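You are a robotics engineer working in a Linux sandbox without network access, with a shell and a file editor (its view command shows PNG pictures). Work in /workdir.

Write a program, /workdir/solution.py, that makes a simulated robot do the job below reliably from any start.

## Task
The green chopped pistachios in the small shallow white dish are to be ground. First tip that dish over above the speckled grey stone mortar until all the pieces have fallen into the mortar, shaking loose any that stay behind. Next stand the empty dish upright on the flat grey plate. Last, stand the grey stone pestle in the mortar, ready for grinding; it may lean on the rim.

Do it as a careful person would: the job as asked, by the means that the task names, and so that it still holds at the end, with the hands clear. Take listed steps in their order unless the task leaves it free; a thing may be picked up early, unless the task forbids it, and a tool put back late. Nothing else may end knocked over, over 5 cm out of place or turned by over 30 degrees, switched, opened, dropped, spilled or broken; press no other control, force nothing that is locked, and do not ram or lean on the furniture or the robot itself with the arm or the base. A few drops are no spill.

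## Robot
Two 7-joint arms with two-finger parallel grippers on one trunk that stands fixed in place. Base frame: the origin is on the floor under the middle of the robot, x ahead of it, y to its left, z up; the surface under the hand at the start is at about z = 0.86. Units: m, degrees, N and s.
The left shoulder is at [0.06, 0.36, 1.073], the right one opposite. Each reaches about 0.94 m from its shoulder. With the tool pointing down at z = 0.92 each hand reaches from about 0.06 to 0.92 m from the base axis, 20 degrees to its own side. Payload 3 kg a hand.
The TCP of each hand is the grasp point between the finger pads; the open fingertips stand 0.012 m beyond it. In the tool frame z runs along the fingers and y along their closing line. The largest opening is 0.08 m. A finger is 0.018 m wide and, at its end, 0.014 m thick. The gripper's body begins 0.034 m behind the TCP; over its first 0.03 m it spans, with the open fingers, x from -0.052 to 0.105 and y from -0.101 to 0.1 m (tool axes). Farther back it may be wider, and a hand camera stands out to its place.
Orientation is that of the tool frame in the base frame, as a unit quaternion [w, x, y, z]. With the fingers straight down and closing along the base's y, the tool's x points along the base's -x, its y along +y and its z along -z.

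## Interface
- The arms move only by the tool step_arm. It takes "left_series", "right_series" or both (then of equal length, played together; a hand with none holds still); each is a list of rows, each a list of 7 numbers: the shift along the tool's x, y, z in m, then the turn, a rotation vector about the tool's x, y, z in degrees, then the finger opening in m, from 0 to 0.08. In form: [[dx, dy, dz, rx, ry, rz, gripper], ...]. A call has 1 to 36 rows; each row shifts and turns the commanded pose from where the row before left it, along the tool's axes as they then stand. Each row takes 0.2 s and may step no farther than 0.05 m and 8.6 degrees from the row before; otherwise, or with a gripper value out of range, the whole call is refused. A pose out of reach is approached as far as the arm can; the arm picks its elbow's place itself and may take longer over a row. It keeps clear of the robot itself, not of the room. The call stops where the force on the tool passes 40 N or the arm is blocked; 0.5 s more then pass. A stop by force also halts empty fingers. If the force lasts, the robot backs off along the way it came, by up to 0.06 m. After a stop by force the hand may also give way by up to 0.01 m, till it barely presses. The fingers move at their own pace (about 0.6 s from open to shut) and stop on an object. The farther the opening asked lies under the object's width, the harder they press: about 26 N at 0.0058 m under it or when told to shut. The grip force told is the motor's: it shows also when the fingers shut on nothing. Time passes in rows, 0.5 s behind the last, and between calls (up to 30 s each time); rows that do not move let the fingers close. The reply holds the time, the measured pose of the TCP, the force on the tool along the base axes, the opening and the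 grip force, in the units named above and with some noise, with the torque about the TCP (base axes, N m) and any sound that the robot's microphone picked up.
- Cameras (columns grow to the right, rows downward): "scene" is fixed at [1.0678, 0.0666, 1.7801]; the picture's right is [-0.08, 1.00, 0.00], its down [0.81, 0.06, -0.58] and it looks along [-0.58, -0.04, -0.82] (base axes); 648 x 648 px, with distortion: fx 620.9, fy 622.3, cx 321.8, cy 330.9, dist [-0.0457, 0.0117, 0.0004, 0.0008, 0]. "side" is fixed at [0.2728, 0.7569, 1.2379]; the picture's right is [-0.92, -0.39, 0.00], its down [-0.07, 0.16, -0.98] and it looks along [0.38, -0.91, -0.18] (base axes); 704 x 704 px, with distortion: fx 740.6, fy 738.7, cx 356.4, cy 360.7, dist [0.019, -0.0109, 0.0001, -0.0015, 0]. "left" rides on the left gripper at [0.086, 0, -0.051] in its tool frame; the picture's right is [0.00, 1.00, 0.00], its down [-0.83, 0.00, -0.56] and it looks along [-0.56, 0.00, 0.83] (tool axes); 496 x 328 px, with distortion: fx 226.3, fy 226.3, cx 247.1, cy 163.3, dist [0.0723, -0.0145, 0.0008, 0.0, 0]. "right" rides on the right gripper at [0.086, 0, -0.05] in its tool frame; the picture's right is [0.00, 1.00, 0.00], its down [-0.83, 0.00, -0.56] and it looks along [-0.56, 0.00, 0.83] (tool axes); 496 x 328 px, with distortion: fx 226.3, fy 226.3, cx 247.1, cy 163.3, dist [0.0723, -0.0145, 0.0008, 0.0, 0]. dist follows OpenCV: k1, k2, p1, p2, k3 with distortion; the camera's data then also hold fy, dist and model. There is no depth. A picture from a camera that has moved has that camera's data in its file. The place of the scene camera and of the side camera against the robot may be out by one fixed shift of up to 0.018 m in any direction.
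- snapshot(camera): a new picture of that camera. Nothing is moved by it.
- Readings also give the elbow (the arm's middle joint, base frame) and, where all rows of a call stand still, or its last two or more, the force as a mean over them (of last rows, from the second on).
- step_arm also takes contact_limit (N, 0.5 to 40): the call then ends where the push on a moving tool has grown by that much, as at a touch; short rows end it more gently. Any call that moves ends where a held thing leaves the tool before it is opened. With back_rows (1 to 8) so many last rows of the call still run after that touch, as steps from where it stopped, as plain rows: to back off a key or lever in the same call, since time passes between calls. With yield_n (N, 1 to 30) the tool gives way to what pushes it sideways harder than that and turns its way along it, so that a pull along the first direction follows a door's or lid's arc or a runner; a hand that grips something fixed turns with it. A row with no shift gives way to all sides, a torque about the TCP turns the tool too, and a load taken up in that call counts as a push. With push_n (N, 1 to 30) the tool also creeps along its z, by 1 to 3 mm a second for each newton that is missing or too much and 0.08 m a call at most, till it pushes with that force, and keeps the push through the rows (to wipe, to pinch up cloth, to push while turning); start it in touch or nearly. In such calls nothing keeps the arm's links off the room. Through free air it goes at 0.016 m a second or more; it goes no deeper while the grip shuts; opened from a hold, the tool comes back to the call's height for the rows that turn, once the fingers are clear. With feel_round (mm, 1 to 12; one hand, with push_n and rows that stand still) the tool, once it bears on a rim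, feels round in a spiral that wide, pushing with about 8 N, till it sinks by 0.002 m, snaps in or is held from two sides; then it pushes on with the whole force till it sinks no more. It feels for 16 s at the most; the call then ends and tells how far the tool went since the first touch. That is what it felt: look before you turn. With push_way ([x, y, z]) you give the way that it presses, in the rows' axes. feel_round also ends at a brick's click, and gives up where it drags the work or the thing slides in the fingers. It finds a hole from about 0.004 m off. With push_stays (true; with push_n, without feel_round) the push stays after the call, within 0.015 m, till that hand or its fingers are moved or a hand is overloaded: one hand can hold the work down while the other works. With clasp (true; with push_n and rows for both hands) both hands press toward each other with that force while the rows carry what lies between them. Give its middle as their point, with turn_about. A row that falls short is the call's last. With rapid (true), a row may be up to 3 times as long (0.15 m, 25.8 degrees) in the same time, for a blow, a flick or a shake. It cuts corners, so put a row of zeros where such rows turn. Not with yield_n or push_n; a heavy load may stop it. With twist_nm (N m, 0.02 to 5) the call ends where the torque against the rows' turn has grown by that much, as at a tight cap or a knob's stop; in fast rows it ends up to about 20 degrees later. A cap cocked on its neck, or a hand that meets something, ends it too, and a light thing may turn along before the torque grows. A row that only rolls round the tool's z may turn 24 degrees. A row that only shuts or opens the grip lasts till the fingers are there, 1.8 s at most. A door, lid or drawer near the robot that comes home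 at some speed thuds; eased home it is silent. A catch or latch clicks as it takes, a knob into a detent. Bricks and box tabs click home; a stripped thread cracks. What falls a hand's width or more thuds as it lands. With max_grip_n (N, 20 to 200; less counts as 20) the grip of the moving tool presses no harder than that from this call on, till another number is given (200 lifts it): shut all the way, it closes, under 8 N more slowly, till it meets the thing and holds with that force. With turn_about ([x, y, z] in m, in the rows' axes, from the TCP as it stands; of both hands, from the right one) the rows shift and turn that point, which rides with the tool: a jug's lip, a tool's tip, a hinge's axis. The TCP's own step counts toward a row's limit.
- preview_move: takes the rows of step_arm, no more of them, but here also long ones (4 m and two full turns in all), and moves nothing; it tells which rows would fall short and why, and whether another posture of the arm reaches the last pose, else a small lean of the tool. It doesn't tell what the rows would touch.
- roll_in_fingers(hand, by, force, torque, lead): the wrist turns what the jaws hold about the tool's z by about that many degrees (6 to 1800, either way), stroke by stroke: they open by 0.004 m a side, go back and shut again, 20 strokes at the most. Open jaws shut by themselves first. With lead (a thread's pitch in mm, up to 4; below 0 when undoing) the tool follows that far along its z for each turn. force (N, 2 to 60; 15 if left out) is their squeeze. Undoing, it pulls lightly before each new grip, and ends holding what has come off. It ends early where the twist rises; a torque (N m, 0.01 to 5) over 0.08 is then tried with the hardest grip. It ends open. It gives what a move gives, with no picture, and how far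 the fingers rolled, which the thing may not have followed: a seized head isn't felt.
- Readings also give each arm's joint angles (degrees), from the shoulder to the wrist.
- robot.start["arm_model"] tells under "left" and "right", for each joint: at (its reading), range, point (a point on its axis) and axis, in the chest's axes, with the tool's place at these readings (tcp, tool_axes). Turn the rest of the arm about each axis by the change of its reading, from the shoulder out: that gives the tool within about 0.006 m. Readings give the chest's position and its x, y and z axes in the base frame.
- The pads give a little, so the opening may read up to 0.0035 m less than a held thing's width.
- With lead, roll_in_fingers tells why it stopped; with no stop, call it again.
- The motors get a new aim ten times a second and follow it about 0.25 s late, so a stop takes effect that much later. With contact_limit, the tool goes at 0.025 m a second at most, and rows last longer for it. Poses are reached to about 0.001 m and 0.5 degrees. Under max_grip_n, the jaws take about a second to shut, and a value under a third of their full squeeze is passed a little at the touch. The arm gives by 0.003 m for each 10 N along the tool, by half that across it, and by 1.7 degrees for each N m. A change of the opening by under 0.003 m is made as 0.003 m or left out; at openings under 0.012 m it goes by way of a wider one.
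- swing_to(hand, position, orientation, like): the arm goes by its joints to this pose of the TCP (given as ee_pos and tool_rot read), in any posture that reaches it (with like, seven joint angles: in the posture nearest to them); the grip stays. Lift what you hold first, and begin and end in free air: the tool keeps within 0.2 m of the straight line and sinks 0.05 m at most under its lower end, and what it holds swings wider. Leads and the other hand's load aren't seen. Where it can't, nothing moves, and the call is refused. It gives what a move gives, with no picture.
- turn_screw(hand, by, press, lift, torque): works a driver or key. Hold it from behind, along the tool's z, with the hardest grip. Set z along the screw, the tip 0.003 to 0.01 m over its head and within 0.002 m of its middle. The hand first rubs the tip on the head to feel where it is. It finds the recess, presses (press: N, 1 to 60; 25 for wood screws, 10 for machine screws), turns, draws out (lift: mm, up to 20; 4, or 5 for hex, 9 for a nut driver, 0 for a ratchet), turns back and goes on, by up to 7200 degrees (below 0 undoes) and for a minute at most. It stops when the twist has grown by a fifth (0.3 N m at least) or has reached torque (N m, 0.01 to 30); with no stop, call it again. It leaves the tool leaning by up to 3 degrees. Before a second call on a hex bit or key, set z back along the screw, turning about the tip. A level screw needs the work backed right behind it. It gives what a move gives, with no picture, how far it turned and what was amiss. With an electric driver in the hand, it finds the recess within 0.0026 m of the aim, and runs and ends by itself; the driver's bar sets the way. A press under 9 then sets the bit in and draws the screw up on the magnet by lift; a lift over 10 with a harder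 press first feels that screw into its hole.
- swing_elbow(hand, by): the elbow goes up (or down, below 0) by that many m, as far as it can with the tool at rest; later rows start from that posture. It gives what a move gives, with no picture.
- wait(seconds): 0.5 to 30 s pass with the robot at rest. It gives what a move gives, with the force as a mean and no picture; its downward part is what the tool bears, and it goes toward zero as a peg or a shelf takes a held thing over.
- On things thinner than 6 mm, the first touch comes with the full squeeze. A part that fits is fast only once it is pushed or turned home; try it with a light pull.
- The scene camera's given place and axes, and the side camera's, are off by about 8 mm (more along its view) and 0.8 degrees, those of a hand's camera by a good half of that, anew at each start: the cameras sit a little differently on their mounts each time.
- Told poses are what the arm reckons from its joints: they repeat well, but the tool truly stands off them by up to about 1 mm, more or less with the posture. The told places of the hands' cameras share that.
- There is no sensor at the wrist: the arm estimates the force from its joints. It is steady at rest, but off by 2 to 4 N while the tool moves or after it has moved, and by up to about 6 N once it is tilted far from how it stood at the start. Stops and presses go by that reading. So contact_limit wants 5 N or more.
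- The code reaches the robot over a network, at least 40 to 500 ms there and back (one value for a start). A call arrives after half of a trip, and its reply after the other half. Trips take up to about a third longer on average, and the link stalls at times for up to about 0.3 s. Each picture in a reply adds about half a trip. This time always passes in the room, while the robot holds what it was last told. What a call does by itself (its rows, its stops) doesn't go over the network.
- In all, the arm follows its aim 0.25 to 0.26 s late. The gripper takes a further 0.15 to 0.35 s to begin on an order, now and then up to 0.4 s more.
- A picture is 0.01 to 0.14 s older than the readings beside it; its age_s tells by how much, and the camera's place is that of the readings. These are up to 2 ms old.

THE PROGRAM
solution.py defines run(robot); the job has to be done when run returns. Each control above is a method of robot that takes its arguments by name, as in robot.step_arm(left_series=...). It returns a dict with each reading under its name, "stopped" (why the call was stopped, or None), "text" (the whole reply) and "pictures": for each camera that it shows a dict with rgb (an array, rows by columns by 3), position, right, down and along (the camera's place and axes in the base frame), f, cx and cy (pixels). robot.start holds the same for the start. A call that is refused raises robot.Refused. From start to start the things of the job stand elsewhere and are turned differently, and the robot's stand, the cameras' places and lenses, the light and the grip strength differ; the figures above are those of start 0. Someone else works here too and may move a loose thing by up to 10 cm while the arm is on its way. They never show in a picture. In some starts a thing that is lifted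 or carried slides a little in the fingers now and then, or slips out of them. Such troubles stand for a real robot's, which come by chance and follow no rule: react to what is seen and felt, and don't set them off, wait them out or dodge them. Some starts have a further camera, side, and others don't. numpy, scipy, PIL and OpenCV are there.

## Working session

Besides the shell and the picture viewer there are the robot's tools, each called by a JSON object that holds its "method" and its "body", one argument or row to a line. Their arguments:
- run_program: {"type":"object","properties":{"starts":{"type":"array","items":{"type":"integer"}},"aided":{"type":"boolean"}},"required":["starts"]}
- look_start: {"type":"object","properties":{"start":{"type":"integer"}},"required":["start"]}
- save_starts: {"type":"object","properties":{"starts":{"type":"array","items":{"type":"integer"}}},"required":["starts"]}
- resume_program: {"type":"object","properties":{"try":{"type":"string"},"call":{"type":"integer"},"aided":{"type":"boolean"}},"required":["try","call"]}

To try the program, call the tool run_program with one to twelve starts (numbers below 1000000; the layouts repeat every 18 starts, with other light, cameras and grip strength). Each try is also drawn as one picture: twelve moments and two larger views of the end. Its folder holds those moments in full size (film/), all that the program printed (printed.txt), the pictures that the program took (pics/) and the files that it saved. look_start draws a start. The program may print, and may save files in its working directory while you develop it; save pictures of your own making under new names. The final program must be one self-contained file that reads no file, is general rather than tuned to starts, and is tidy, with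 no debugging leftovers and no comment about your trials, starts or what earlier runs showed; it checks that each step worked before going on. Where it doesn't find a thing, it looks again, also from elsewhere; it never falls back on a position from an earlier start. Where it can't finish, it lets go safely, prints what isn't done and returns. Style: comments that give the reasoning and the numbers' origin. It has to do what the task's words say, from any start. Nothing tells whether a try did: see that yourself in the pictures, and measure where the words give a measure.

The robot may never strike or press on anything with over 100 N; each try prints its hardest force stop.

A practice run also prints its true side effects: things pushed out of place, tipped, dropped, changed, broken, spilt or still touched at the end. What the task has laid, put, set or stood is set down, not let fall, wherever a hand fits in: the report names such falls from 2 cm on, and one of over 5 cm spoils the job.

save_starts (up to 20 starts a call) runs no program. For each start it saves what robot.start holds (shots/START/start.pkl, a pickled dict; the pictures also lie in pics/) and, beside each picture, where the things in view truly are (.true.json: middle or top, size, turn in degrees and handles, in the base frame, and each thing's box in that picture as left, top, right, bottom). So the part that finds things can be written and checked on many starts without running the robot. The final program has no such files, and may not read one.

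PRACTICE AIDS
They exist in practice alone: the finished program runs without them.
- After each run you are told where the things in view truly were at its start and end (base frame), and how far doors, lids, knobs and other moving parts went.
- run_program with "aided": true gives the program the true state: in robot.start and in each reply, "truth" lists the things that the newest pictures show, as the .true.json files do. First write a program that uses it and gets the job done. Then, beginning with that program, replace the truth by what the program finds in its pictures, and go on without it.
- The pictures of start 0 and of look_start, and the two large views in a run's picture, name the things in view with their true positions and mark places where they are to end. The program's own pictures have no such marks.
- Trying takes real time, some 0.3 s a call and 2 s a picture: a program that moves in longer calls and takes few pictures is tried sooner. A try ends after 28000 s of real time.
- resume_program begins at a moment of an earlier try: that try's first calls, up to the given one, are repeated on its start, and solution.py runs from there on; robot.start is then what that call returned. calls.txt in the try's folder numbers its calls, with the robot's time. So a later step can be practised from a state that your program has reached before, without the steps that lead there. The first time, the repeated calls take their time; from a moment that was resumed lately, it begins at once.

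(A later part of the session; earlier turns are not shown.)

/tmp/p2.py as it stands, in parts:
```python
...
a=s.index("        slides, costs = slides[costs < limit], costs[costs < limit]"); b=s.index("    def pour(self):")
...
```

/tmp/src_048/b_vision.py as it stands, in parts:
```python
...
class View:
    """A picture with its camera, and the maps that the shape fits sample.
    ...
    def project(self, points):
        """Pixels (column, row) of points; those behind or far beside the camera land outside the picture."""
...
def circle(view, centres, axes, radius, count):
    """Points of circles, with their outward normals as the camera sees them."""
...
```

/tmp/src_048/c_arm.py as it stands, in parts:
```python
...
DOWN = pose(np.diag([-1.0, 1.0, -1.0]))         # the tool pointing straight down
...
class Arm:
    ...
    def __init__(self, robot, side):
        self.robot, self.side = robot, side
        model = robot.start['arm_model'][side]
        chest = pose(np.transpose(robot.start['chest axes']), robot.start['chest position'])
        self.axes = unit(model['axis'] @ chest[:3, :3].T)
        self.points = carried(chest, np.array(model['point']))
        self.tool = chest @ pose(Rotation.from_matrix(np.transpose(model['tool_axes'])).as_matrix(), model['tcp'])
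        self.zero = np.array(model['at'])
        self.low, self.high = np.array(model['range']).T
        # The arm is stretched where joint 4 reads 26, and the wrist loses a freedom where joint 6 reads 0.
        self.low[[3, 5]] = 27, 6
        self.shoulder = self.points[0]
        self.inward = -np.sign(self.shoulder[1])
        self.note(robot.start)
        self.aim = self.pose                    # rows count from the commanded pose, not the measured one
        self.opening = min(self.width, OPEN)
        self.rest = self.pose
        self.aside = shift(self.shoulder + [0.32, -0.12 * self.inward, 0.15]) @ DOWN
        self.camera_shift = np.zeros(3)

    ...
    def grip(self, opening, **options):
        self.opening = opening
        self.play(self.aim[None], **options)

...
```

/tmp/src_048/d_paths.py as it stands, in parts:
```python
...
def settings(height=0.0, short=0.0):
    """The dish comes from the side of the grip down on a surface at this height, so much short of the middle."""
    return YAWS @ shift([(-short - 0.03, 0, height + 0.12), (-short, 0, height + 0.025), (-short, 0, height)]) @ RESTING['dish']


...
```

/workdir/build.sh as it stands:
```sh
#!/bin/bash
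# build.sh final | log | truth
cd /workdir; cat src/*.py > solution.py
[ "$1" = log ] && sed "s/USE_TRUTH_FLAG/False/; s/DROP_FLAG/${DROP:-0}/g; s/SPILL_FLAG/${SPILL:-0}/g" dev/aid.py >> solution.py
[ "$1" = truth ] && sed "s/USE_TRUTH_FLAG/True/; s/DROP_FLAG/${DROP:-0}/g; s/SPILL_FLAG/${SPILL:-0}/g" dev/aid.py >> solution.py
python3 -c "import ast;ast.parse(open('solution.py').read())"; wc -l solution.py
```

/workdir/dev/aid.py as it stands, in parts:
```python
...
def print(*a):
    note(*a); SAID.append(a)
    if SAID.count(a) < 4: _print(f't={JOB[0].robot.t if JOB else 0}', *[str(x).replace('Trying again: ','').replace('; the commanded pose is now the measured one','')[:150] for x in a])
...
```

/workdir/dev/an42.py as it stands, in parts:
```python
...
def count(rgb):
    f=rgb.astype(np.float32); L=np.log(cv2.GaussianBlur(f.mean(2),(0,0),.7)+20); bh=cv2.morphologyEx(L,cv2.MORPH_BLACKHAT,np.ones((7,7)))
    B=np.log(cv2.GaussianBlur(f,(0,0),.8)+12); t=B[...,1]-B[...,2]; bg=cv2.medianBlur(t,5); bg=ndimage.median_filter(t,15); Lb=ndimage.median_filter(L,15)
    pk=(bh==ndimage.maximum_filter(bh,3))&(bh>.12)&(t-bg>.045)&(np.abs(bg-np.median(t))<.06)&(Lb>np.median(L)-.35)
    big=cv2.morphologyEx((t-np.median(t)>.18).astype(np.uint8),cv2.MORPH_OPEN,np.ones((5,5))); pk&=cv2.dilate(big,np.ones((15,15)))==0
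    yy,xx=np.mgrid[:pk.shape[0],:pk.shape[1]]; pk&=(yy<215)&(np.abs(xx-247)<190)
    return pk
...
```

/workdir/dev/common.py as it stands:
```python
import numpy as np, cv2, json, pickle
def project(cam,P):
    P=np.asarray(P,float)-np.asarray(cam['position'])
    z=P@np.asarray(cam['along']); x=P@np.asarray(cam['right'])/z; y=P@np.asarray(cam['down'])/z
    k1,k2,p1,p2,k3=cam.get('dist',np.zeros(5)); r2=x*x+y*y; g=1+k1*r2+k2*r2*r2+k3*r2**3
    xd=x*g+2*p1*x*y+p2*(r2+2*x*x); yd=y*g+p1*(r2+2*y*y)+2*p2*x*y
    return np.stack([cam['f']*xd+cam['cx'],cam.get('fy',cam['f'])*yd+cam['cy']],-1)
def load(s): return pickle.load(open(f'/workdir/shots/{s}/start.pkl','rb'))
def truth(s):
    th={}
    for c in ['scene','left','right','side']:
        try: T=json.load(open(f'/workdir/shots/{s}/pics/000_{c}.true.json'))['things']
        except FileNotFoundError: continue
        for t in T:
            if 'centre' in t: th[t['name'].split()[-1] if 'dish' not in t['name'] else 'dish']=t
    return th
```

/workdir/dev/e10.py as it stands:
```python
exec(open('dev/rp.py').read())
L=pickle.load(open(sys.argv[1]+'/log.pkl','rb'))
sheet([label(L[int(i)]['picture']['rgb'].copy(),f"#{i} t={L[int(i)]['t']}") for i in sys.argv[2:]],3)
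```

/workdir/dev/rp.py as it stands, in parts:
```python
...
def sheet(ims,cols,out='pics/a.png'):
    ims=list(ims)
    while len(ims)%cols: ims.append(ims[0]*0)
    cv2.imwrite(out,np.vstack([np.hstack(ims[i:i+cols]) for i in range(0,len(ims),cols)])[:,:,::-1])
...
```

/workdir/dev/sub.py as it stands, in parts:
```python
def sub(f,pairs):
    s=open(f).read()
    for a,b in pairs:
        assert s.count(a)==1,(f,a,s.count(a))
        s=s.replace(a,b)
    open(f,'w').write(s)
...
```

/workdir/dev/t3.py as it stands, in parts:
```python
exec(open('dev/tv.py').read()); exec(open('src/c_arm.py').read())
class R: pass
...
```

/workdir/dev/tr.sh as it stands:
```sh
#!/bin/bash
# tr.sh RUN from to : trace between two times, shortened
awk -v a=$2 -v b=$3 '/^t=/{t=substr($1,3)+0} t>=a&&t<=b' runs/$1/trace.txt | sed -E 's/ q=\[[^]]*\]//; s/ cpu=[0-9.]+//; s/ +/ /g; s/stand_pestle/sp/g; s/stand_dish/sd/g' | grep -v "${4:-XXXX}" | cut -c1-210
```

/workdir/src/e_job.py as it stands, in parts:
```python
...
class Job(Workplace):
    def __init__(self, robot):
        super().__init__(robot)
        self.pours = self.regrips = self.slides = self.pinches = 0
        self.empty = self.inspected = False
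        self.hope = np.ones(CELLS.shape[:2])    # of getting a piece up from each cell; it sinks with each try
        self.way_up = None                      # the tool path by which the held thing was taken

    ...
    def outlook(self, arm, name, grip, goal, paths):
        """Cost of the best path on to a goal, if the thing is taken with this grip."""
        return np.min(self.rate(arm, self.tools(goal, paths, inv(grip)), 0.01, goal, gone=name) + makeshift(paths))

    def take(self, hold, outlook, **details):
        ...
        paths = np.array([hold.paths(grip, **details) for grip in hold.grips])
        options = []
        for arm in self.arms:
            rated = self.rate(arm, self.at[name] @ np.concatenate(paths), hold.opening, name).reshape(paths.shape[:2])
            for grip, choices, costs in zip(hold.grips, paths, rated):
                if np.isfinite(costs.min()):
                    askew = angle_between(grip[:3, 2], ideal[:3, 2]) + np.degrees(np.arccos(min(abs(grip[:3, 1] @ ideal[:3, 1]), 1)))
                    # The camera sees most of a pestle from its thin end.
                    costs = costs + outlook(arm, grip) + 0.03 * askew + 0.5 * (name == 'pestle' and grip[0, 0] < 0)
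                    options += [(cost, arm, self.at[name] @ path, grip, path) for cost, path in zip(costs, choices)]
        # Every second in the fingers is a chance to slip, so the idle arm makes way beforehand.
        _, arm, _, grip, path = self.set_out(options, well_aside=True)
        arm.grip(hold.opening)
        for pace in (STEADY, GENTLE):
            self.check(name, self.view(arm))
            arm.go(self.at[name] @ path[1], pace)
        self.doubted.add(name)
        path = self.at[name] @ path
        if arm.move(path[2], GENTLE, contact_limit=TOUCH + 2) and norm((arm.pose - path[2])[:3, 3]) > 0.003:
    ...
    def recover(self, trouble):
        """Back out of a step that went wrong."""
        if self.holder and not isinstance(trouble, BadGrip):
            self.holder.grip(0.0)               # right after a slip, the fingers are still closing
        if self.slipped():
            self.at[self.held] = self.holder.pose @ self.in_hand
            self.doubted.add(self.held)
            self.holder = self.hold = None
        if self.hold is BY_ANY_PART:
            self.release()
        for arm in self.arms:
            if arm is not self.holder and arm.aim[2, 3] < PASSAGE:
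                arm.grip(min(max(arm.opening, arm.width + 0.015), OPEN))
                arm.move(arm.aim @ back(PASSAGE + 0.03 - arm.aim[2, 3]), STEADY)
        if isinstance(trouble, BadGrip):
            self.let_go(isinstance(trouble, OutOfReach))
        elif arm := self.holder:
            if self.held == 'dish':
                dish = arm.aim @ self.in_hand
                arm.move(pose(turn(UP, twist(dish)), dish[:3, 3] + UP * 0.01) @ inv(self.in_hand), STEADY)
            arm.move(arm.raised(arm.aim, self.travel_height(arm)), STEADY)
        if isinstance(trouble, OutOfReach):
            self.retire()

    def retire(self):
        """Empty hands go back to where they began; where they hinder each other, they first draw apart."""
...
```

{"method": "run_program", "body": {
  "starts": [83,111,106,107,108,102],
  "aided": true
}}

```text
start 83: the program ran to its end; ended at 171 s after 117 calls; force stops 0; side effects: none; picture: runs/048_start83/film.png
truly, at the start (base frame, m): dish of chopped pistachios middle [0.861, 0.221, 0.875], turned -135.0 degrees; mortar middle [0.686, 0.021, 0.905], turned 170.0 degrees; side plate middle [0.611, -0.3, 0.87], turned 88.0 degrees; pestle middle [0.692, 0.172, 0.879], turned 168.0 degrees; mortar top [0.686, 0.021, 0.884], turned 170.0 degrees; pinch bowl middle [0.863, -0.161, 0.881], turned -90.0 degrees
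truly, at the end (base frame, m): dish of chopped pistachios middle [0.609, -0.298, 0.881], turned -175.0 degrees; mortar middle [0.686, 0.021, 0.905], turned 170.0 degrees; side plate middle [0.611, -0.3, 0.87], turned 88.0 degrees; pestle middle [0.703, 0.052, 0.957], turned -122.0 degrees; mortar top [0.686, 0.021, 0.884], turned 170.0 degrees; pinch bowl middle [0.863, -0.161, 0.881], turned -90.0 degrees
truly, parts that move: kitchen scale tare button slides from 0 (shut) to 2 (open) mm: -0 at the start, -0 to -0 on the way, -0 at the end; utensil drawer slides from 0 (shut) to 340 (open) mm: 0 at the start, 0 to 0 on the way, 0 at the end
t=98.3 the left arm stopped: stopped in row 34 (left hand): the held thing left the tool.
t=105.3 the pestle is no longer where it was.
t=121.2 the left arm stopped: stopped in row 10 (left hand): the held thing left the tool.
t=168.7 The job is done.
pestle lean 19 radial 35

start 111: the program ran to its end; ended at 144 s after 95 calls; force stops 0; side effects: none; picture: runs/048_start111/film.png
truly, at the start (base frame, m): dish of chopped pistachios middle [0.85, 0.273, 0.875], turned -162.0 degrees; mortar middle [0.74, 0.001, 0.905], turned -70.0 degrees; side plate middle [0.55, -0.383, 0.87], turned -101.0 degrees; pestle middle [0.555, 0.139, 0.879], turned 59.0 degrees; mortar top [0.74, 0.001, 0.884], turned -70.0 degrees
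truly, at the end (base frame, m): dish of chopped pistachios middle [0.548, -0.382, 0.881], turned 94.0 degrees; mortar middle [0.74, 0.001, 0.905], turned -70.0 degrees; side plate middle [0.55, -0.383, 0.87], turned -101.0 degrees; pestle middle [0.705, 0.021, 0.954], turned -30.0 degrees; mortar top [0.74, 0.001, 0.884], turned -70.0 degrees
truly, parts that move: kitchen scale tare button slides from 0 (shut) to 2 (open) mm: -0 at the start, -0 to -0 on the way, -0 at the end; utensil drawer slides from 0 (shut) to 340 (open) mm: 0 at the start, 0 to 0 on the way, 0 at the end
t=144.2 The job is done.
pestle lean 27 radial 40

start 106: the program ran to its end; ended at 821 s after 579 calls; force stops 0; side effects: none; picture: runs/048_start106/film.png
truly, at the start (base frame, m): dish of chopped pistachios middle [0.769, 0.018, 0.875], turned -91.0 degrees; mortar middle [0.608, 0.159, 0.905], turned -170.0 degrees; side plate middle [0.482, -0.375, 0.87], turned 76.0 degrees; pestle middle [0.722, 0.216, 0.879], turned 95.0 degrees; mortar top [0.608, 0.159, 0.884], turned -170.0 degrees
truly, at the end (base frame, m): dish of chopped pistachios middle [0.629, -0.006, 0.875], turned -30.0 degrees; mortar middle [0.608, 0.159, 0.905], turned -170.0 degrees; side plate middle [0.482, -0.375, 0.87], turned 76.0 degrees; pestle middle [0.722, 0.216, 0.879], turned 95.0 degrees; mortar top [0.608, 0.159, 0.884], turned -170.0 degrees
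truly, parts that move: kitchen scale tare button slides from 0 (shut) to 2 (open) mm: -0 at the start, -0 to -0 on the way, -0 at the end
t=34.8 there is no way for the hand to its next place.
t=73.5 there is no way for the hand to its next place.
t=103.2 there is no way for the hand to its next place.
t=807.6 Giving up: too many steps went wrong.
t=821.4 Not done: the dish is not on the plate; the pestle does not stand in the mortar.
pestle lean 116 radial 127

start 107: the program ran to its end; ended at 166 s after 110 calls; force stops 0; side effects: none; picture: runs/048_start107/film.png
truly, at the start (base frame, m): dish of chopped pistachios middle [0.781, 0.105, 0.875], turned 132.0 degrees; mortar middle [0.605, 0.083, 0.905], turned -164.0 degrees; side plate middle [0.547, -0.174, 0.87], turned 100.0 degrees; pestle middle [0.784, 0.28, 0.879], turned 158.0 degrees; mortar top [0.605, 0.083, 0.884], turned -164.0 degrees
truly, at the end (base frame, m): dish of chopped pistachios middle [0.543, -0.172, 0.881], turned -137.0 degrees; mortar middle [0.605, 0.083, 0.905], turned -164.0 degrees; side plate middle [0.547, -0.174, 0.87], turned 100.0 degrees; pestle middle [0.638, 0.06, 0.955], turned 146.0 degrees; mortar top [0.605, 0.083, 0.884], turned -164.0 degrees
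truly, parts that move: utensil drawer slides from 0 (shut) to 340 (open) mm: 0 at the start, 0 to 0 on the way, 0 at the end; kitchen scale tare button slides from 0 (shut) to 2 (open) mm: -0 at the start, -0 to -0 on the way, -0 at the end
t=65.3 the pestle is no longer where it was.
t=112.5 the left arm stopped: stopped in row 12 (left hand): the held thing left the tool.
t=162.3 The job is done.
pestle lean 24 radial 40

start 108: the program ran to its end; ended at 142 s after 91 calls; force stops 0; side effects: none; picture: runs/048_start108/film.png
truly, at the start (base frame, m): dish of chopped pistachios middle [0.782, 0.055, 0.875], turned 9.0 degrees; mortar middle [0.546, 0.083, 0.905], turned 17.0 degrees; side plate middle [0.545, -0.225, 0.87], turned 159.0 degrees; pestle middle [0.776, 0.217, 0.879], turned 166.0 degrees; mortar top [0.546, 0.083, 0.884], turned 17.0 degrees
truly, at the end (base frame, m): dish of chopped pistachios middle [0.546, -0.223, 0.881], turned -118.0 degrees; mortar middle [0.546, 0.083, 0.905], turned 18.0 degrees; side plate middle [0.545, -0.225, 0.87], turned 159.0 degrees; pestle middle [0.52, 0.054, 0.955], turned 51.0 degrees; mortar top [0.546, 0.083, 0.884], turned 18.0 degrees
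truly, parts that move: utensil drawer slides from 0 (shut) to 340 (open) mm: 0 at the start, 0 to 0 on the way, 0 at the end; kitchen scale tare button slides from 0 (shut) to 2 (open) mm: -0 at the start, -0 to -0 on the way, -0 at the end
t=64.2 the pestle is no longer where it was.
t=139.9 The job is done.
pestle lean 24 radial 39

start 102: the program ran to its end; ended at 225 s after 133 calls; force stops 0; side effects: none; picture: runs/048_start102/film.png
truly, at the start (base frame, m): dish of chopped pistachios middle [0.923, 0.226, 0.875], turned 108.0 degrees; mortar middle [0.762, 0.055, 0.905], turned -61.0 degrees; side plate middle [0.598, -0.368, 0.87], turned 101.0 degrees; pestle middle [0.717, 0.338, 0.879], turned -13.0 degrees; mortar top [0.762, 0.055, 0.884], turned -61.0 degrees
truly, at the end (base frame, m): dish of chopped pistachios middle [0.59, -0.371, 0.881], turned 83.0 degrees; mortar middle [0.762, 0.055, 0.905], turned -61.0 degrees; side plate middle [0.598, -0.368, 0.87], turned 101.0 degrees; pestle middle [0.728, 0.038, 0.955], turned 24.0 degrees; mortar top [0.762, 0.055, 0.884], turned -61.0 degrees
truly, parts that move: kitchen scale tare button slides from 0 (shut) to 2 (open) mm: -0 at the start, -0 to -0 on the way, -0 at the end; utensil drawer slides from 0 (shut) to 340 (open) mm: 0 at the start, 0 to 0 on the way, 0 at the end; linen drawer slides from 0 (shut) to 340 (open) mm: 0 at the start, 0 to 0 on the way, 0 at the end
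t=47.8 the plate does not show where it was.
t=101.8 the pestle is no longer where it was.
t=110.3 the pestle is no longer where it was.
t=121.3 the pestle is no longer where it was.
t=224.4 The job is done.
pestle lean 24 radial 38
```

```bash
cd /workdir; dev/tr.sh 048_start106 0 110 "^ *find\|^ *held\|pieces" | sed 's/ F=\[[^]]*\]//' | cut -c1-150
```

```text
t=7.5 r stand_by<set_out<take<pour n=8 p=[0.3792, -0.4807, 1.2227] w=0.0799 G=0.0 
t=11.0 l set_out<take<pour n=10 p=[0.7071, -0.0419, 1.0189] w=0.0799 G=0.0 
t=13.1 l grip<take<pour n=1 p=[0.7079, -0.0424, 1.0193] w=0.018 G=0.1 
t=14.9 l take<pour n=5 p=[0.7312, -0.0191, 0.9283] w=0.018 G=0.0 
t=15.9 l take<pour n=1 p=[0.7314, -0.0201, 0.9272] w=0.018 G=0.1 
t=18.3 l take<pour n=7 p=[0.7394, -0.012, 0.889] w=0.018 G=0.1 
t=20.6 l grip<take<pour n=1 p=[0.7396, -0.0118, 0.8899] w=0.004 G=19.9 
t=22.2 l take<pour n=5 p=[0.7399, -0.0122, 0.9193] w=0.004 G=19.5 held err=[ 0.7 0.6 -0.1] tilt=0 
t=24.9 l set_out<carry<pour n=7 p=[0.5708, 0.1172, 1.0157] w=0.0032 G=16.7 held err=[0.1 0.6 0.2] tilt=1 
t=32.1 l pour n=29 p=[0.6419, 0.1914, 1.0848] w=0.0025 G=17.9 held err=[ 1.4 1.7 -1.2] tilt=127 
t=34.8 l pour n=8 p=[0.587, 0.1342, 1.0532] w=0.0022 G=17.2 held err=[1.3 5.7 3.5] tilt=69 
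Trying again: there is no way for the hand to its next place.
t=38.6 l set_out<carry<let_go<recover n=14 p=[0.6098, -0.0432, 0.9163] w=0.0022 G=16.9 held err=[-2.5 0.9 9.6] tilt=3 
t=41.0 l lower<let_go<recover n=10 p=[0.6107, -0.0431, 0.8987] w=0.0022 G=17.2 held err=[-3.7 0.2 6.4] tilt=1 stopped in row 9 (left hand): the force 
t=42.0 l grip<release<let_go<recover n=1 p=[0.6107, -0.043, 0.8986] w=0.0184 G=0.1 
t=43.6 l release<let_go<recover n=5 p=[0.6029, -0.0541, 0.946] w=0.0184 G=0.2 
t=45.0 l release<let_go<recover n=4 p=[0.6034, -0.0538, 1.02] w=0.0184 G=0.1 
t=47.0 l swing_home<retire<recover n=7 p=[0.5958, -0.0463, 1.1601] w=0.0184 G=0.1 
t=49.3 swing left None
t=51.4 swing right None
t=54.9 r stand_by<set_out<take<sd n=8 p=[0.3788, -0.479, 1.2214] w=0.0799 G=0.2 
t=58.4 l set_out<take<sd n=10 p=[0.5923, -0.0675, 1.0202] w=0.0184 G=0.1 
t=59.9 l grip<take<sd n=1 p=[0.5923, -0.0693, 1.021] w=0.0184 G=0.1 
t=62.0 l take<sd n=5 p=[0.6089, -0.0454, 0.9277] w=0.0184 G=0.1 
t=63.3 l take<sd n=1 p=[0.607, -0.0458, 0.9274] w=0.0184 G=0.0 
t=65.5 l take<sd n=7 p=[0.6123, -0.036, 0.889] w=0.0184 G=0.1 
t=66.9 l grip<take<sd n=1 p=[0.6123, -0.0361, 0.8895] w=0.0032 G=20.6 
t=68.1 l grip<better_pinch<take<sd n=1 p=[0.6122, -0.036, 0.8893] w=0.0184 G=0.0 
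t=69.7 l better_pinch<take<sd n=5 p=[0.6209, -0.0401, 0.8895] w=0.0184 G=0.1 
t=71.4 l grip<better_pinch<take<sd n=1 p=[0.6209, -0.0399, 0.8898] w=0.0043 G=32.4 
t=73.5 l take<sd n=5 p=[0.6207, -0.039, 0.9194] w=0.004 G=17.9 held err=[-0.2 -1.1 10. ] tilt=3 
Trying again: there is no way for the hand to its next place.
t=74.5 l set_out<carry<let_go<recover n=1 p=[0.6234, -0.0445, 0.9141] w=0.004 G=19.0 held err=[ 0.1 -1.2 10.6] tilt=3 
t=76.9 l lower<let_go<recover n=10 p=[0.6242, -0.0446, 0.8974] w=0.004 G=17.9 held err=[-0.1 -1.3 8. ] tilt=1 stopped in row 9 (left hand): the force 
t=77.9 l grip<release<let_go<recover n=1 p=[0.6241, -0.0446, 0.8975] w=0.018 G=0.0 
t=79.5 l release<let_go<recover n=5 p=[0.6204, -0.0573, 0.9452] w=0.018 G=0.1 
t=81.1 l release<let_go<recover n=4 p=[0.621, -0.0578, 1.0191] w=0.018 G=0.1 
t=83.2 l swing_home<retire<recover n=8 p=[0.5905, -0.0315, 1.1605] w=0.018 G=0.1 
t=84.8 swing left None
t=86.9 swing right None
t=90.5 r stand_by<set_out<take<sd n=8 p=[0.38, -0.4795, 1.2222] w=0.0799 G=0.1 
t=93.2 l set_out<take<sd n=10 p=[0.5901, -0.0723, 1.0186] w=0.018 G=0.0 
t=93.9 l grip<take<sd n=1 p=[0.5905, -0.0728, 1.0179] w=0.018 G=0.0 
t=96.1 l take<sd n=5 p=[0.6087, -0.0499, 0.9276] w=0.018 G=0.1 
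t=97.3 l take<sd n=1 p=[0.6061, -0.049, 0.9266] w=0.018 G=0.0 
t=99.5 l take<sd n=7 p=[0.6111, -0.0394, 0.8887] w=0.018 G=0.1 
t=101.6 l grip<take<sd n=1 p=[0.6112, -0.0395, 0.8893] w=0.0043 G=19.1 
t=103.2 l take<sd n=5 p=[0.6114, -0.0396, 0.9186] w=0.0043 G=19.3 held err=[0.9 0.7 0.2] tilt=0 
Trying again: there is no way for the hand to its next place.
t=104.3 l set_out<carry<let_go<recover n=1 p=[0.6101, -0.0415, 0.9136] w=0.0043 G=19.4 held err=[ 0.6 0.8 -0.8] tilt=0 
t=107.0 l lower<let_go<recover n=10 p=[0.6102, -0.0412, 0.8897] w=0.0043 G=19.6 held err=[0.7 1.1 0.3] tilt=0 stopped in row 10 (left hand): the force
t=108.1 l grip<release<let_go<recover n=1 p=[0.6102, -0.0412, 0.8897] w=0.0184 G=0.1 
t=109.8 l release<let_go<recover n=5 p=[0.6023, -0.0529, 0.9373] w=0.0184 G=0.1 
```

```bash
cd /workdir; cat dev/mont.py | head -20; python3 - <<'E'
import cv2,numpy as np,glob
fs=['shots/0/pics/000_scene.png','shots/0/pics/000_side.png','shots/16/pics/000_scene.png']
import os
print(os.listdir('shots/0/pics'))
ims=[cv2.resize(cv2.imread(f),(520,520)) for f in fs if os.path.exists(f)]
cv2.imwrite('pics/a.png',np.hstack(ims))
E
```

```text
import sys,glob
from PIL import Image, ImageDraw
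# mont.py out cols scale crop(or -) files...
out,cols,sc,crop=sys.argv[1],int(sys.argv[2]),float(sys.argv[3]),sys.argv[4]
ims=[]
for f in sys.argv[5:]:
    im=Image.open(f).convert('RGB')
    if crop!='-': im=im.crop(eval(crop))
    im=im.resize((int(im.width*sc),int(im.height*sc)),Image.BICUBIC); ImageDraw.Draw(im).text((3,3),'/'.join(f.split('/')[1::2])[:40],fill=(255,0,0)); ims.append(im)
W=max(i.width for i in ims);H=max(i.height for i in ims)
M=Image.new('RGB',(W*cols,H*((len(ims)+cols-1)//cols)))
for k,i in enumerate(ims): M.paste(i,((k%cols)*W,(k//cols)*H))
M.save(out)
['000_scene.png', '000_left.json', '000_left.png', '000_side.true.json', '000_scene.json', '000_scene.true.json', '000_right.true.json', '000_right.png', '000_left.true.json', '000_side.json', '000_right.json', '000_side.png']
```

View /workdir/pics/a.png

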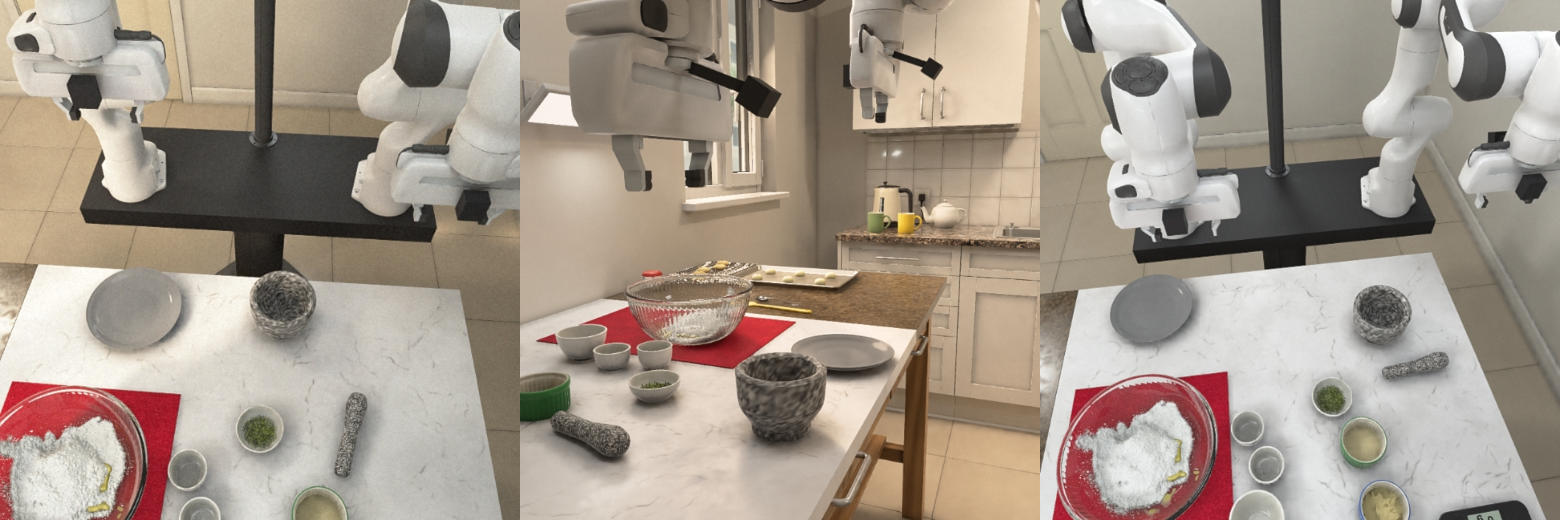

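```bash
cd /workdir; python3 - <<'E'
import sys; sys.path.insert(0,'dev')
exec(open('dev/rp.py').read())
p=load(16)['pictures']['scene']; v=View(p)
for u in ((1500-1040,255),(1550-1040,335),(1425-1040,140)):
    u=np.array(u)*648/520; d=v.axes.T@np.r_[(u-v.centre)/v.focal,1]; print(v.eye+d*(-v.eye[2]/d[2]))
ims=[]
for n in range(18):
    p=load(n)['pictures']['scene']; v=View(p); im=p['rgb'].copy()
    for y,c in ((.75,(255,0,0)),(-.75,(255,0,0))):
        for q in v.project(np.array([[x,y,0] for x in np.arange(-.3,.8,.05)])): cv2.circle(im,tuple(int(a) for a in q),3,c,-1)
    ims.append(cv2.resize(im[:420],(260,168)))
sheet(ims,6)
E
```

```text
[-0.23327969  1.19222493  0.        ]
[0.26761306 1.20681627 0.        ]
[-1.3038971   1.13973522  0.        ]
```

View /workdir/pics/a.png

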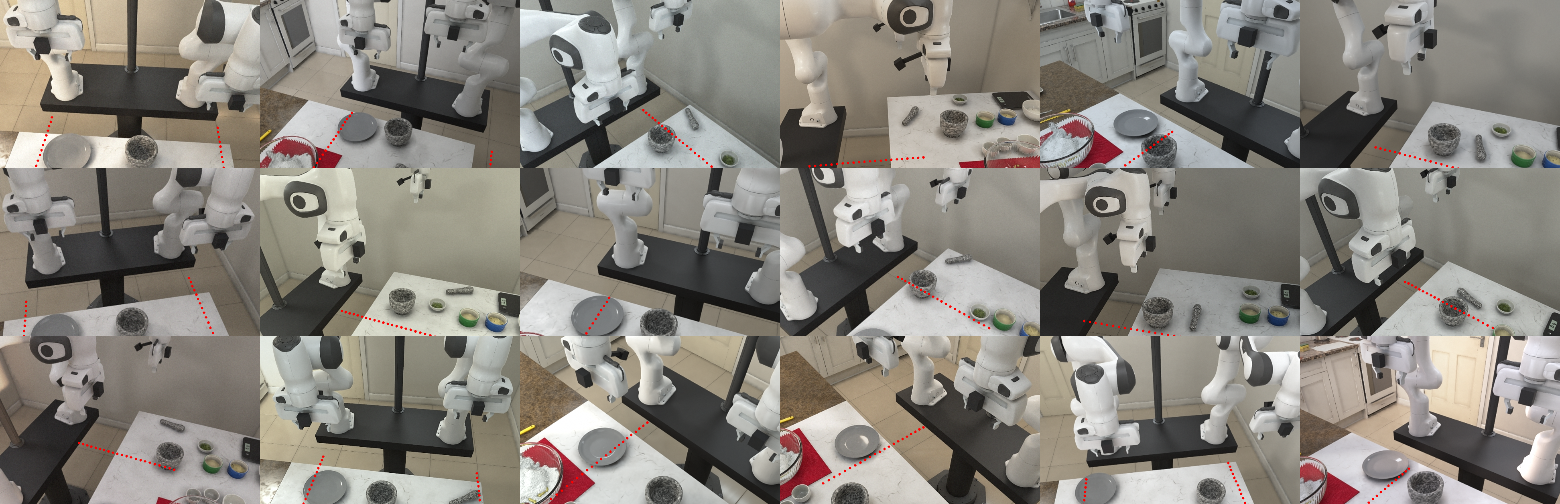

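```bash
cd /workdir; export OMP_NUM_THREADS=1; cat > /tmp/ed4.py <<'E'
exec(open('dev/sub.py').read())
sub('src/c_arm.py',[("[0.32, -0.12 * self.inward, 0.15]) @ DOWN","[0.24, -0.34 * self.inward, 0.20]) @ DOWN")])
f='src/e_job.py'
sub(f,[("        self.way_up = None  ","        self.in_vain = []                       # (arm, name) for each time that an arm got nowhere with a thing\n        self.way_up = None  "),
("                    costs = costs + outlook(arm, grip) + 0.03 * askew + 0.5 * (name == 'pestle' and grip[0, 0] < 0)\n",
 "                    costs = costs + outlook(arm, grip) + 0.03 * askew + 0.5 * (name == 'pestle' and grip[0, 0] < 0)\n                    costs += 5 * self.in_vain.count((arm, name))\n"),
("        if isinstance(trouble, BadGrip):\n            self.let_go","        if isinstance(trouble, OutOfReach):\n            self.in_vain.append((self.holder, self.held))\n        if isinstance(trouble, BadGrip):\n            self.let_go"),
])
E
python3 /tmp/ed4.py; ./build.sh truth; (python3 dev/fake.py q 0 1 2 3 4 5 6 7 8 > /tmp/f1 2>&1 & python3 dev/fake.py q 9 10 11 12 13 14 15 16 17 > /tmp/f2 2>&1; wait); cat /tmp/f1 /tmp/f2 | cut -c1-60 | grep -v "pestle lean\|is done"; python3 dev/air.py 048; for r in 83 111 107 108 102; do echo $r; dev/tr.sh 048_start$r 0 400 "^ *find\|^ *held\|pieces" | grep "pour\|<sd\| sd" | awk '{print $1,$3,$4}' | tail -n +6 | sed 's/<pour//; s/set_out<//' | tr '\n' ';' | cut -c1-700; echo; done
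```

```text
1762 solution.py
t=94.4 == 0 cpu 11.3 sim 94 ['slide gain 3: cost 4.6 -> 0.3 
t=72.3 == 1 cpu 3.8 sim 72 ['no slide: cost 0.3 edge 0.143']
t=88.2 == 2 cpu 9.9 sim 88 ['slide gain 3: cost 31.6 -> 0.9 
t=74.9 == 3 cpu 5.4 sim 75 ['no slide: cost 3.3 edge 0.055']
t=87.2 == 4 cpu 12.2 sim 87 ['slide gain 3: cost 24.0 -> 0.8
t=73.5 == 5 cpu 3.8 sim 74 ['no slide: cost 3.0 edge 0.211']
t=90.6 == 6 cpu 12.4 sim 91 ['slide gain 3: cost 20.1 -> 0.3
t=85.8 == 7 cpu 10.3 sim 86 ['slide gain 3: cost 27.8 -> 2.1
t=93.9 == 8 cpu 8.5 sim 94 ['slide gain 3: cost 3.8 -> 0.4 e
t=91.3 == 9 cpu 8.7 sim 91 ['slide gain 3: cost 16.5 -> 0.4 
t=85.0 == 10 cpu 10.2 sim 85 ['slide gain 3: cost 21.4 -> 0.
t=89.8 == 11 cpu 11.8 sim 90 ['slide gain 3: cost 20.2 -> 0.
t=88.4 == 12 cpu 8.2 sim 88 ['slide gain 3: cost 7.2 -> 0.6 
t=87.8 == 13 cpu 8.9 sim 88 ['slide gain 3: cost 15.4 -> 1.7
t=76.9 == 14 cpu 4.1 sim 77 ['no slide: cost 0.8 edge 0.114'
t=122.8 == 15 cpu 9.6 sim 123 ['slide gain 3: cost 16.4 -> 0
t=122.8 t=25.6 there is no way for the hand to its next plac
t=111.6 == 16 cpu 12.3 sim 112 ['slide gain 3: cost 29.2 -> 
t=93.8 == 17 cpu 10.8 sim 94 ['slide gain 3: cost 21.4 -> 0.
048s106  0:4.0 3:3.2 10:2.5P 13:2.2 19:2.2
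048s107  0:4.4 5:3.9 12:3.1P 19:2.3/9 24:2.3
048s108  0:4.0 10:3.6P 13:2.8 23:2.8
048s83  0:4.3 5:3.6 13:3.0P 24:2.9
6 pours; lift->last look, pour, pour->low [[2.8, 3.5, 4.8], [7.0, 7.3, 7.8], [7.6, 9.0, 13.4]]
83
t=16.9 take n=7;t=19.2 grip<take n=1;t=20.8 take n=5;t=25.9 carry n=16;t=33.6 pour n=29;t=36.1 pour n=8;t=40.1 carry<sd n=15;t=42.2 sd n=5;t=44.8 lower<sd n=10;t=46.2 grip<release<sd n=1;t=47.8 release<sd n=5;t=49.4 release<sd n=5;

111
t=16.6 take n=7;t=18.9 grip<take n=1;t=20.4 take n=5;t=23.4 carry n=10;t=30.5 pour n=29;t=33.1 pour n=8;t=37.4 carry<sd n=17;t=39.3 sd n=5;t=41.9 lower<sd n=10;t=43.3 grip<release<sd n=1;t=44.8 release<sd n=5;t=46.5 release<sd n=5;

107
t=19.0 take n=7;t=20.7 grip<take n=1;t=22.0 grip<better_pinch<take n=1;t=23.8 better_pinch<take n=5;t=25.3 grip<better_pinch<take n=1;t=27.1 take n=5;t=31.7 carry n=14;t=39.1 pour n=29;t=42.2 pour n=8;t=45.8 carry<sd n=12;t=48.3 sd n=5;t=51.0 lower<sd n=10;t=52.3 grip<release<sd n=1;t=54.1 release<sd n=5;t=55.6 release<sd n=4;

108
t=18.3 take n=7;t=20.4 grip<take n=1;t=22.0 take n=5;t=25.0 carry n=8;t=32.0 pour n=29;t=34.6 pour n=8;t=40.0 carry<sd n=23;t=42.1 sd n=5;t=44.7 lower<sd n=10;t=46.3 grip<release<sd n=1;t=47.9 release<sd n=5;t=49.3 release<sd n=4;

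102
t=18.8 take n=7;t=21.4 grip<take n=1;t=22.9 grip<better_pinch<take n=1;t=24.7 better_pinch<take n=5;t=26.5 grip<better_pinch<take n=1;t=28.3 take n=5;t=32.3 carry n=9;t=40.1 pour n=29;t=43.4 pour n=8;t=47.8 carry<sd n=15;t=54.2 carry<sd n=1;t=56.9 sd n=5;t=59.7 lower<sd n=10;t=61.5 grip<release<sd n=1;t=63.3 release<sd n=5;t=65.3 release<sd n=5;
```

```bash
cd /workdir; sed -i 's/(-short, 0, height + 0.025)/(-short, 0, height + 0.016)/' src/d_paths.py; SPILL=6 ./build.sh log
```

```text
1762 solution.py
```

{"method": "run_program", "body": {
  "starts": [112,113],
  "aided": true
}}

```text
start 112: the program ran to its end; ended at 156 s after 112 calls; force stops 0; side effects: none; picture: runs/049_start112/film.png
truly, at the start (base frame, m): dish of chopped pistachios middle [0.667, 0.215, 0.875], turned -106.0 degrees; mortar middle [0.666, -0.002, 0.905], turned -156.0 degrees; side plate middle [0.569, -0.244, 0.87], turned 74.0 degrees; pestle middle [0.834, 0.261, 0.879], turned 39.0 degrees; mortar top [0.666, -0.002, 0.884], turned -156.0 degrees
truly, at the end (base frame, m): dish of chopped pistachios middle [0.568, -0.242, 0.881], turned -79.0 degrees; mortar middle [0.666, -0.002, 0.905], turned -156.0 degrees; side plate middle [0.569, -0.244, 0.87], turned 74.0 degrees; pestle middle [0.63, -0.001, 0.956], turned 2.0 degrees; mortar top [0.666, -0.002, 0.884], turned -156.0 degrees
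truly, parts that move: kitchen scale tare button slides from 0 (shut) to 2 (open) mm: -0 at the start, -0 to -0 on the way, -0 at the end; utensil drawer slides from 0 (shut) to 340 (open) mm: 0 at the start, 0 to 0 on the way, 0 at the end
t=29.3 test drop.
t=156.0 Not done: some pistachios lie on the table.
pinches 0 litter 9.6
pestle lean 22 radial 36

start 113: the program ran to its end; ended at 523 s after 344 calls; force stops 1, the hardest at 40 N; side effects: none; picture: runs/049_start113/film.png
truly, at the start (base frame, m): dish of chopped pistachios middle [0.818, 0.208, 0.875], turned 172.0 degrees; mortar middle [0.606, 0.013, 0.905], turned -178.0 degrees; side plate middle [0.544, -0.257, 0.87], turned -168.0 degrees; pestle middle [0.749, 0.064, 0.879], turned -74.0 degrees; mortar top [0.606, 0.013, 0.884], turned -178.0 degrees
truly, at the end (base frame, m): dish of chopped pistachios middle [0.541, -0.254, 0.881], turned 124.0 degrees; mortar middle [0.606, 0.013, 0.905], turned -178.0 degrees; side plate middle [0.544, -0.257, 0.87], turned -168.0 degrees; pestle middle [0.616, -0.027, 0.954], turned 105.0 degrees; mortar top [0.606, 0.013, 0.884], turned -178.0 degrees
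truly, parts that move: kitchen scale tare button slides from 0 (shut) to 2 (open) mm: -0 at the start, -0 to -0 on the way, -0 at the end; utensil drawer slides from 0 (shut) to 340 (open) mm: 0 at the start, 0 to 0 on the way, 0 at the end
t=32.1 test drop.
t=520.9 The job is done.
pinches 15 litter 6.4
pestle lean 27 radial 41
```

```bash
cd /workdir; export OMP_NUM_THREADS=1; grep "^pinch" runs/049_start113/trace.txt | cut -c1-110; dev/tr.sh 049_start113 70 135 "^ *held\|pieces" | cut -c1-170 | sed 's/<gather//'; grep -n "stopped" runs/049_start113/trace.txt | grep -v "lower" | cut -c1-250 | sed 's/q=\[[^]]*\]//' | head -20
```

```text
pinch 0 at [0.84 0.27] litter 13.6 -> 14.2 hoped 14.2
pinch 1 at [0.725 0.195] litter 14.2 -> 18.4 hoped 18.4
pinch 2 at [0.88  0.195] litter 18.4 -> 15.4 hoped 15.4
pinch 3 at [0.815 0.26 ] litter 15.4 -> 11.0 hoped 10.9
pinch 4 at [0.905 0.3  ] litter 11.0 -> 11.5 hoped 11.1
pinch 5 at [0.89 0.16] litter 11.5 -> 16.5 hoped 15.5
pinch 6 at [0.71 0.33] litter 16.5 -> 13.4 hoped 12.3
pinch 7 at [0.87  0.295] litter 13.4 -> 22.1 hoped 21.1
pinch 8 at [0.72  0.295] litter 22.1 -> 10.8 hoped 9.8
pinch 9 at [0.905 0.305] litter 10.8 -> 7.6 hoped 7.1
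pinch 10 at [0.88 0.22] litter 7.6 -> 10.5 hoped 9.7
pinch 11 at [0.685 0.275] litter 10.5 -> 10.1 hoped 8.8
pinch 12 at [0.78  0.205] litter 10.1 -> 6.8 hoped 5.8
pinch 13 at [0.715 0.26 ] litter 6.8 -> 6.0 hoped 4.9
pinch 14 at [0.815 0.295] litter 6.0 -> 5.1 hoped 4.0
pinch [0.965 0.335] there is no way for the hand to its next place
t=71.3 l set_out<carry<let_go n=14 p=[0.6331, 0.2062, 0.9062] w=0.0025 G=18.3 F=[0.6, -0.2, -0.1] held err=[-2.5 4.4 10.9] tilt=3 
t=73.0 l lower<let_go n=7 p=[0.6329, 0.2065, 0.8982] w=0.0022 G=17.4 F=[0.3, 0.0, 0.8] held err=[-1.9 5.8 9.1] tilt=1 stopped in row 6 (left hand): the force on th
t=74.2 l grip<release<let_go n=1 p=[0.6318, 0.2061, 0.8983] w=0.0184 G=0.0 F=[0.2, 0.0, -0.1] 
t=75.8 l release<let_go n=5 p=[0.6405, 0.2169, 0.9464] w=0.0184 G=0.2 F=[-0.1, 0.5, 0.0] 
t=77.2 l release<let_go n=4 p=[0.6409, 0.2172, 1.0193] w=0.0184 G=0.0 F=[2.4, -0.3, 0.1] 
 find dish #12 left q=2.34 err=[-1.6 0.7 0. ] p=[0.595 0.171 0.89 ]
t=82.1 l set_out<pinch_up<pinch_up n=17 p=[0.8395, 0.2691, 1.0049] w=0.0184 G=0.0 F=[0.2, -1.1, 0.8] 
t=83.5 l grip<pinch_up<pinch_up n=1 p=[0.8399, 0.2696, 1.0049] w=0.0706 G=0.0 F=[0.0, -1.0, 1.6] 
t=85.5 l pinch_up<pinch_up n=7 p=[0.8398, 0.2704, 0.8791] w=0.0706 G=0.1 F=[-0.2, -0.4, 2.4] 
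t=86.7 l pinch_up<pinch_up n=3 p=[0.84, 0.2702, 0.872] w=0.0702 G=0.0 F=[-0.9, -0.6, 5.1] 
t=90.3 l grip<pinch_up<pinch_up n=1 p=[0.8401, 0.2704, 0.872] w=0.0137 G=0.0 F=[-0.8, 0.4, 6.8] 
t=91.7 l grip<pinch_up<pinch_up n=1 p=[0.84, 0.2704, 0.872] w=0.0032 G=0.1 F=[-1.3, 0.4, 6.6] 
t=94.3 l pinch_up<pinch_up n=10 p=[0.8397, 0.2707, 1.0062] w=0.0032 G=0.1 F=[0.3, -0.5, -0.5] 
t=96.8 l set_out<pinch_up<pinch_up n=7 p=[0.5955, 0.1694, 1.0249] w=0.0032 G=0.0 F=[0.2, -0.2, 0.7] 
 find dish #15 left q=2.47 err=[ 0.9 -0.1 0. ] p=[0.598 0.17 0.89 ]
t=99.2 l pinch_up<pinch_up n=7 p=[0.5987, 0.1697, 0.8891] w=0.0032 G=0.0 F=[-0.5, -0.6, -0.2] 
t=100.2 l grip<pinch_up<pinch_up n=1 p=[0.5985, 0.1695, 0.8898] w=0.0184 G=0.1 F=[-0.7, -1.0, 0.0] 
t=102.2 l pinch_up<pinch_up n=7 p=[0.596, 0.1706, 1.0247] w=0.0184 G=0.1 F=[1.8, -0.7, -0.5] 
pinch 0 at [0.84 0.27] litter 13.6 -> 14.2 hoped 14.2
t=107.2 l set_out<pinch_up<pinch_up n=21 p=[0.7259, 0.1948, 1.0066] w=0.0184 G=0.0 F=[-1.6, -0.2, 1.5] 
t=108.8 l grip<pinch_up<pinch_up n=1 p=[0.7258, 0.1947, 1.0066] w=0.0698 G=0.1 F=[-1.4, -0.5, 1.6] 
t=110.8 l pinch_up<pinch_up n=7 p=[0.7258, 0.1945, 0.8801] w=0.0698 G=0.1 F=[-0.2, -2.1, 2.8] 
t=112.0 l pinch_up<pinch_up n=3 p=[0.7258, 0.1947, 0.8722] w=0.0698 G=0.1 F=[0.0, -2.0, 2.4] 
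t=115.5 l grip<pinch_up<pinch_up n=1 p=[0.7258, 0.1946, 0.8722] w=0.0137 G=0.0 F=[0.0, -1.6, 2.5] 
t=116.9 l grip<pinch_up<pinch_up n=1 p=[0.7258, 0.1946, 0.8722] w=0.0032 G=0.0 F=[0.0, -1.7, 2.6] 
t=119.5 l pinch_up<pinch_up n=10 p=[0.7256, 0.195, 1.0076] w=0.0032 G=0.1 F=[0.6, -0.9, 0.0] 
t=121.3 l set_out<pinch_up<pinch_up n=4 p=[0.5975, 0.1696, 1.0241] w=0.0032 G=0.1 F=[-0.6, -0.5, -1.0] 
 find dish #17 left q=2.24 err=[-1.4 2.4 0. ] p=[0.596 0.172 0.89 ]
t=123.7 l pinch_up<pinch_up n=7 p=[0.595, 0.1714, 0.8889] w=0.0032 G=0.1 F=[0.7, -1.2, -0.6] 
t=124.9 l grip<pinch_up<pinch_up n=1 p=[0.5951, 0.1715, 0.8888] w=0.0184 G=0.0 F=[0.8, -0.9, -0.9] 
t=126.9 l pinch_up<pinch_up n=7 p=[0.598, 0.1693, 1.0242] w=0.0184 G=0.0 F=[-1.6, 1.6, 1.4] 
pinch 1 at [0.725 0.195] litter 14.2 -> 18.4 hoped 18.4
t=129.9 l set_out<pinch_up<pinch_up n=10 p=[0.8553, 0.2195, 1.003] w=0.0184 G=0.1 F=[1.6, 0.2, -1.7] 
t=131.6 l grip<pinch_up<pinch_up n=1 p=[0.855, 0.2194, 1.0031] w=0.0698 G=0.0 F=[1.7, 0.3, -1.6] 
t=133.7 l pinch_up<pinch_up n=7 p=[0.8788, 0.1959, 0.8814] w=0.0698 G=0.2 F=[1.3, -2.0, 0.5] 
t=134.9 l pinch_up<pinch_up n=3 p=[0.8798, 0.1946, 0.8738] w=0.0698 G=0.1 F=[0.5, -1.7, 0.9] 
216:t=370.4 l grip<pinch_up<pinch_up<gather n=1 p=[0.7796, 0.2046, 0.8721] w=0.0662 G=0.0 F=[0.2, -1.3, 0.6]   stopped in row 1 (left hand): the force on the tool passed its limit at 40 N (the readings 
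```

```bash
cd /workdir; export OMP_NUM_THREADS=1; python3 dev/e10.py runs/049_start113 13 14 16 28 30 40 42 43 47 2>&1 | tail -2
```

```text
(no output)
```

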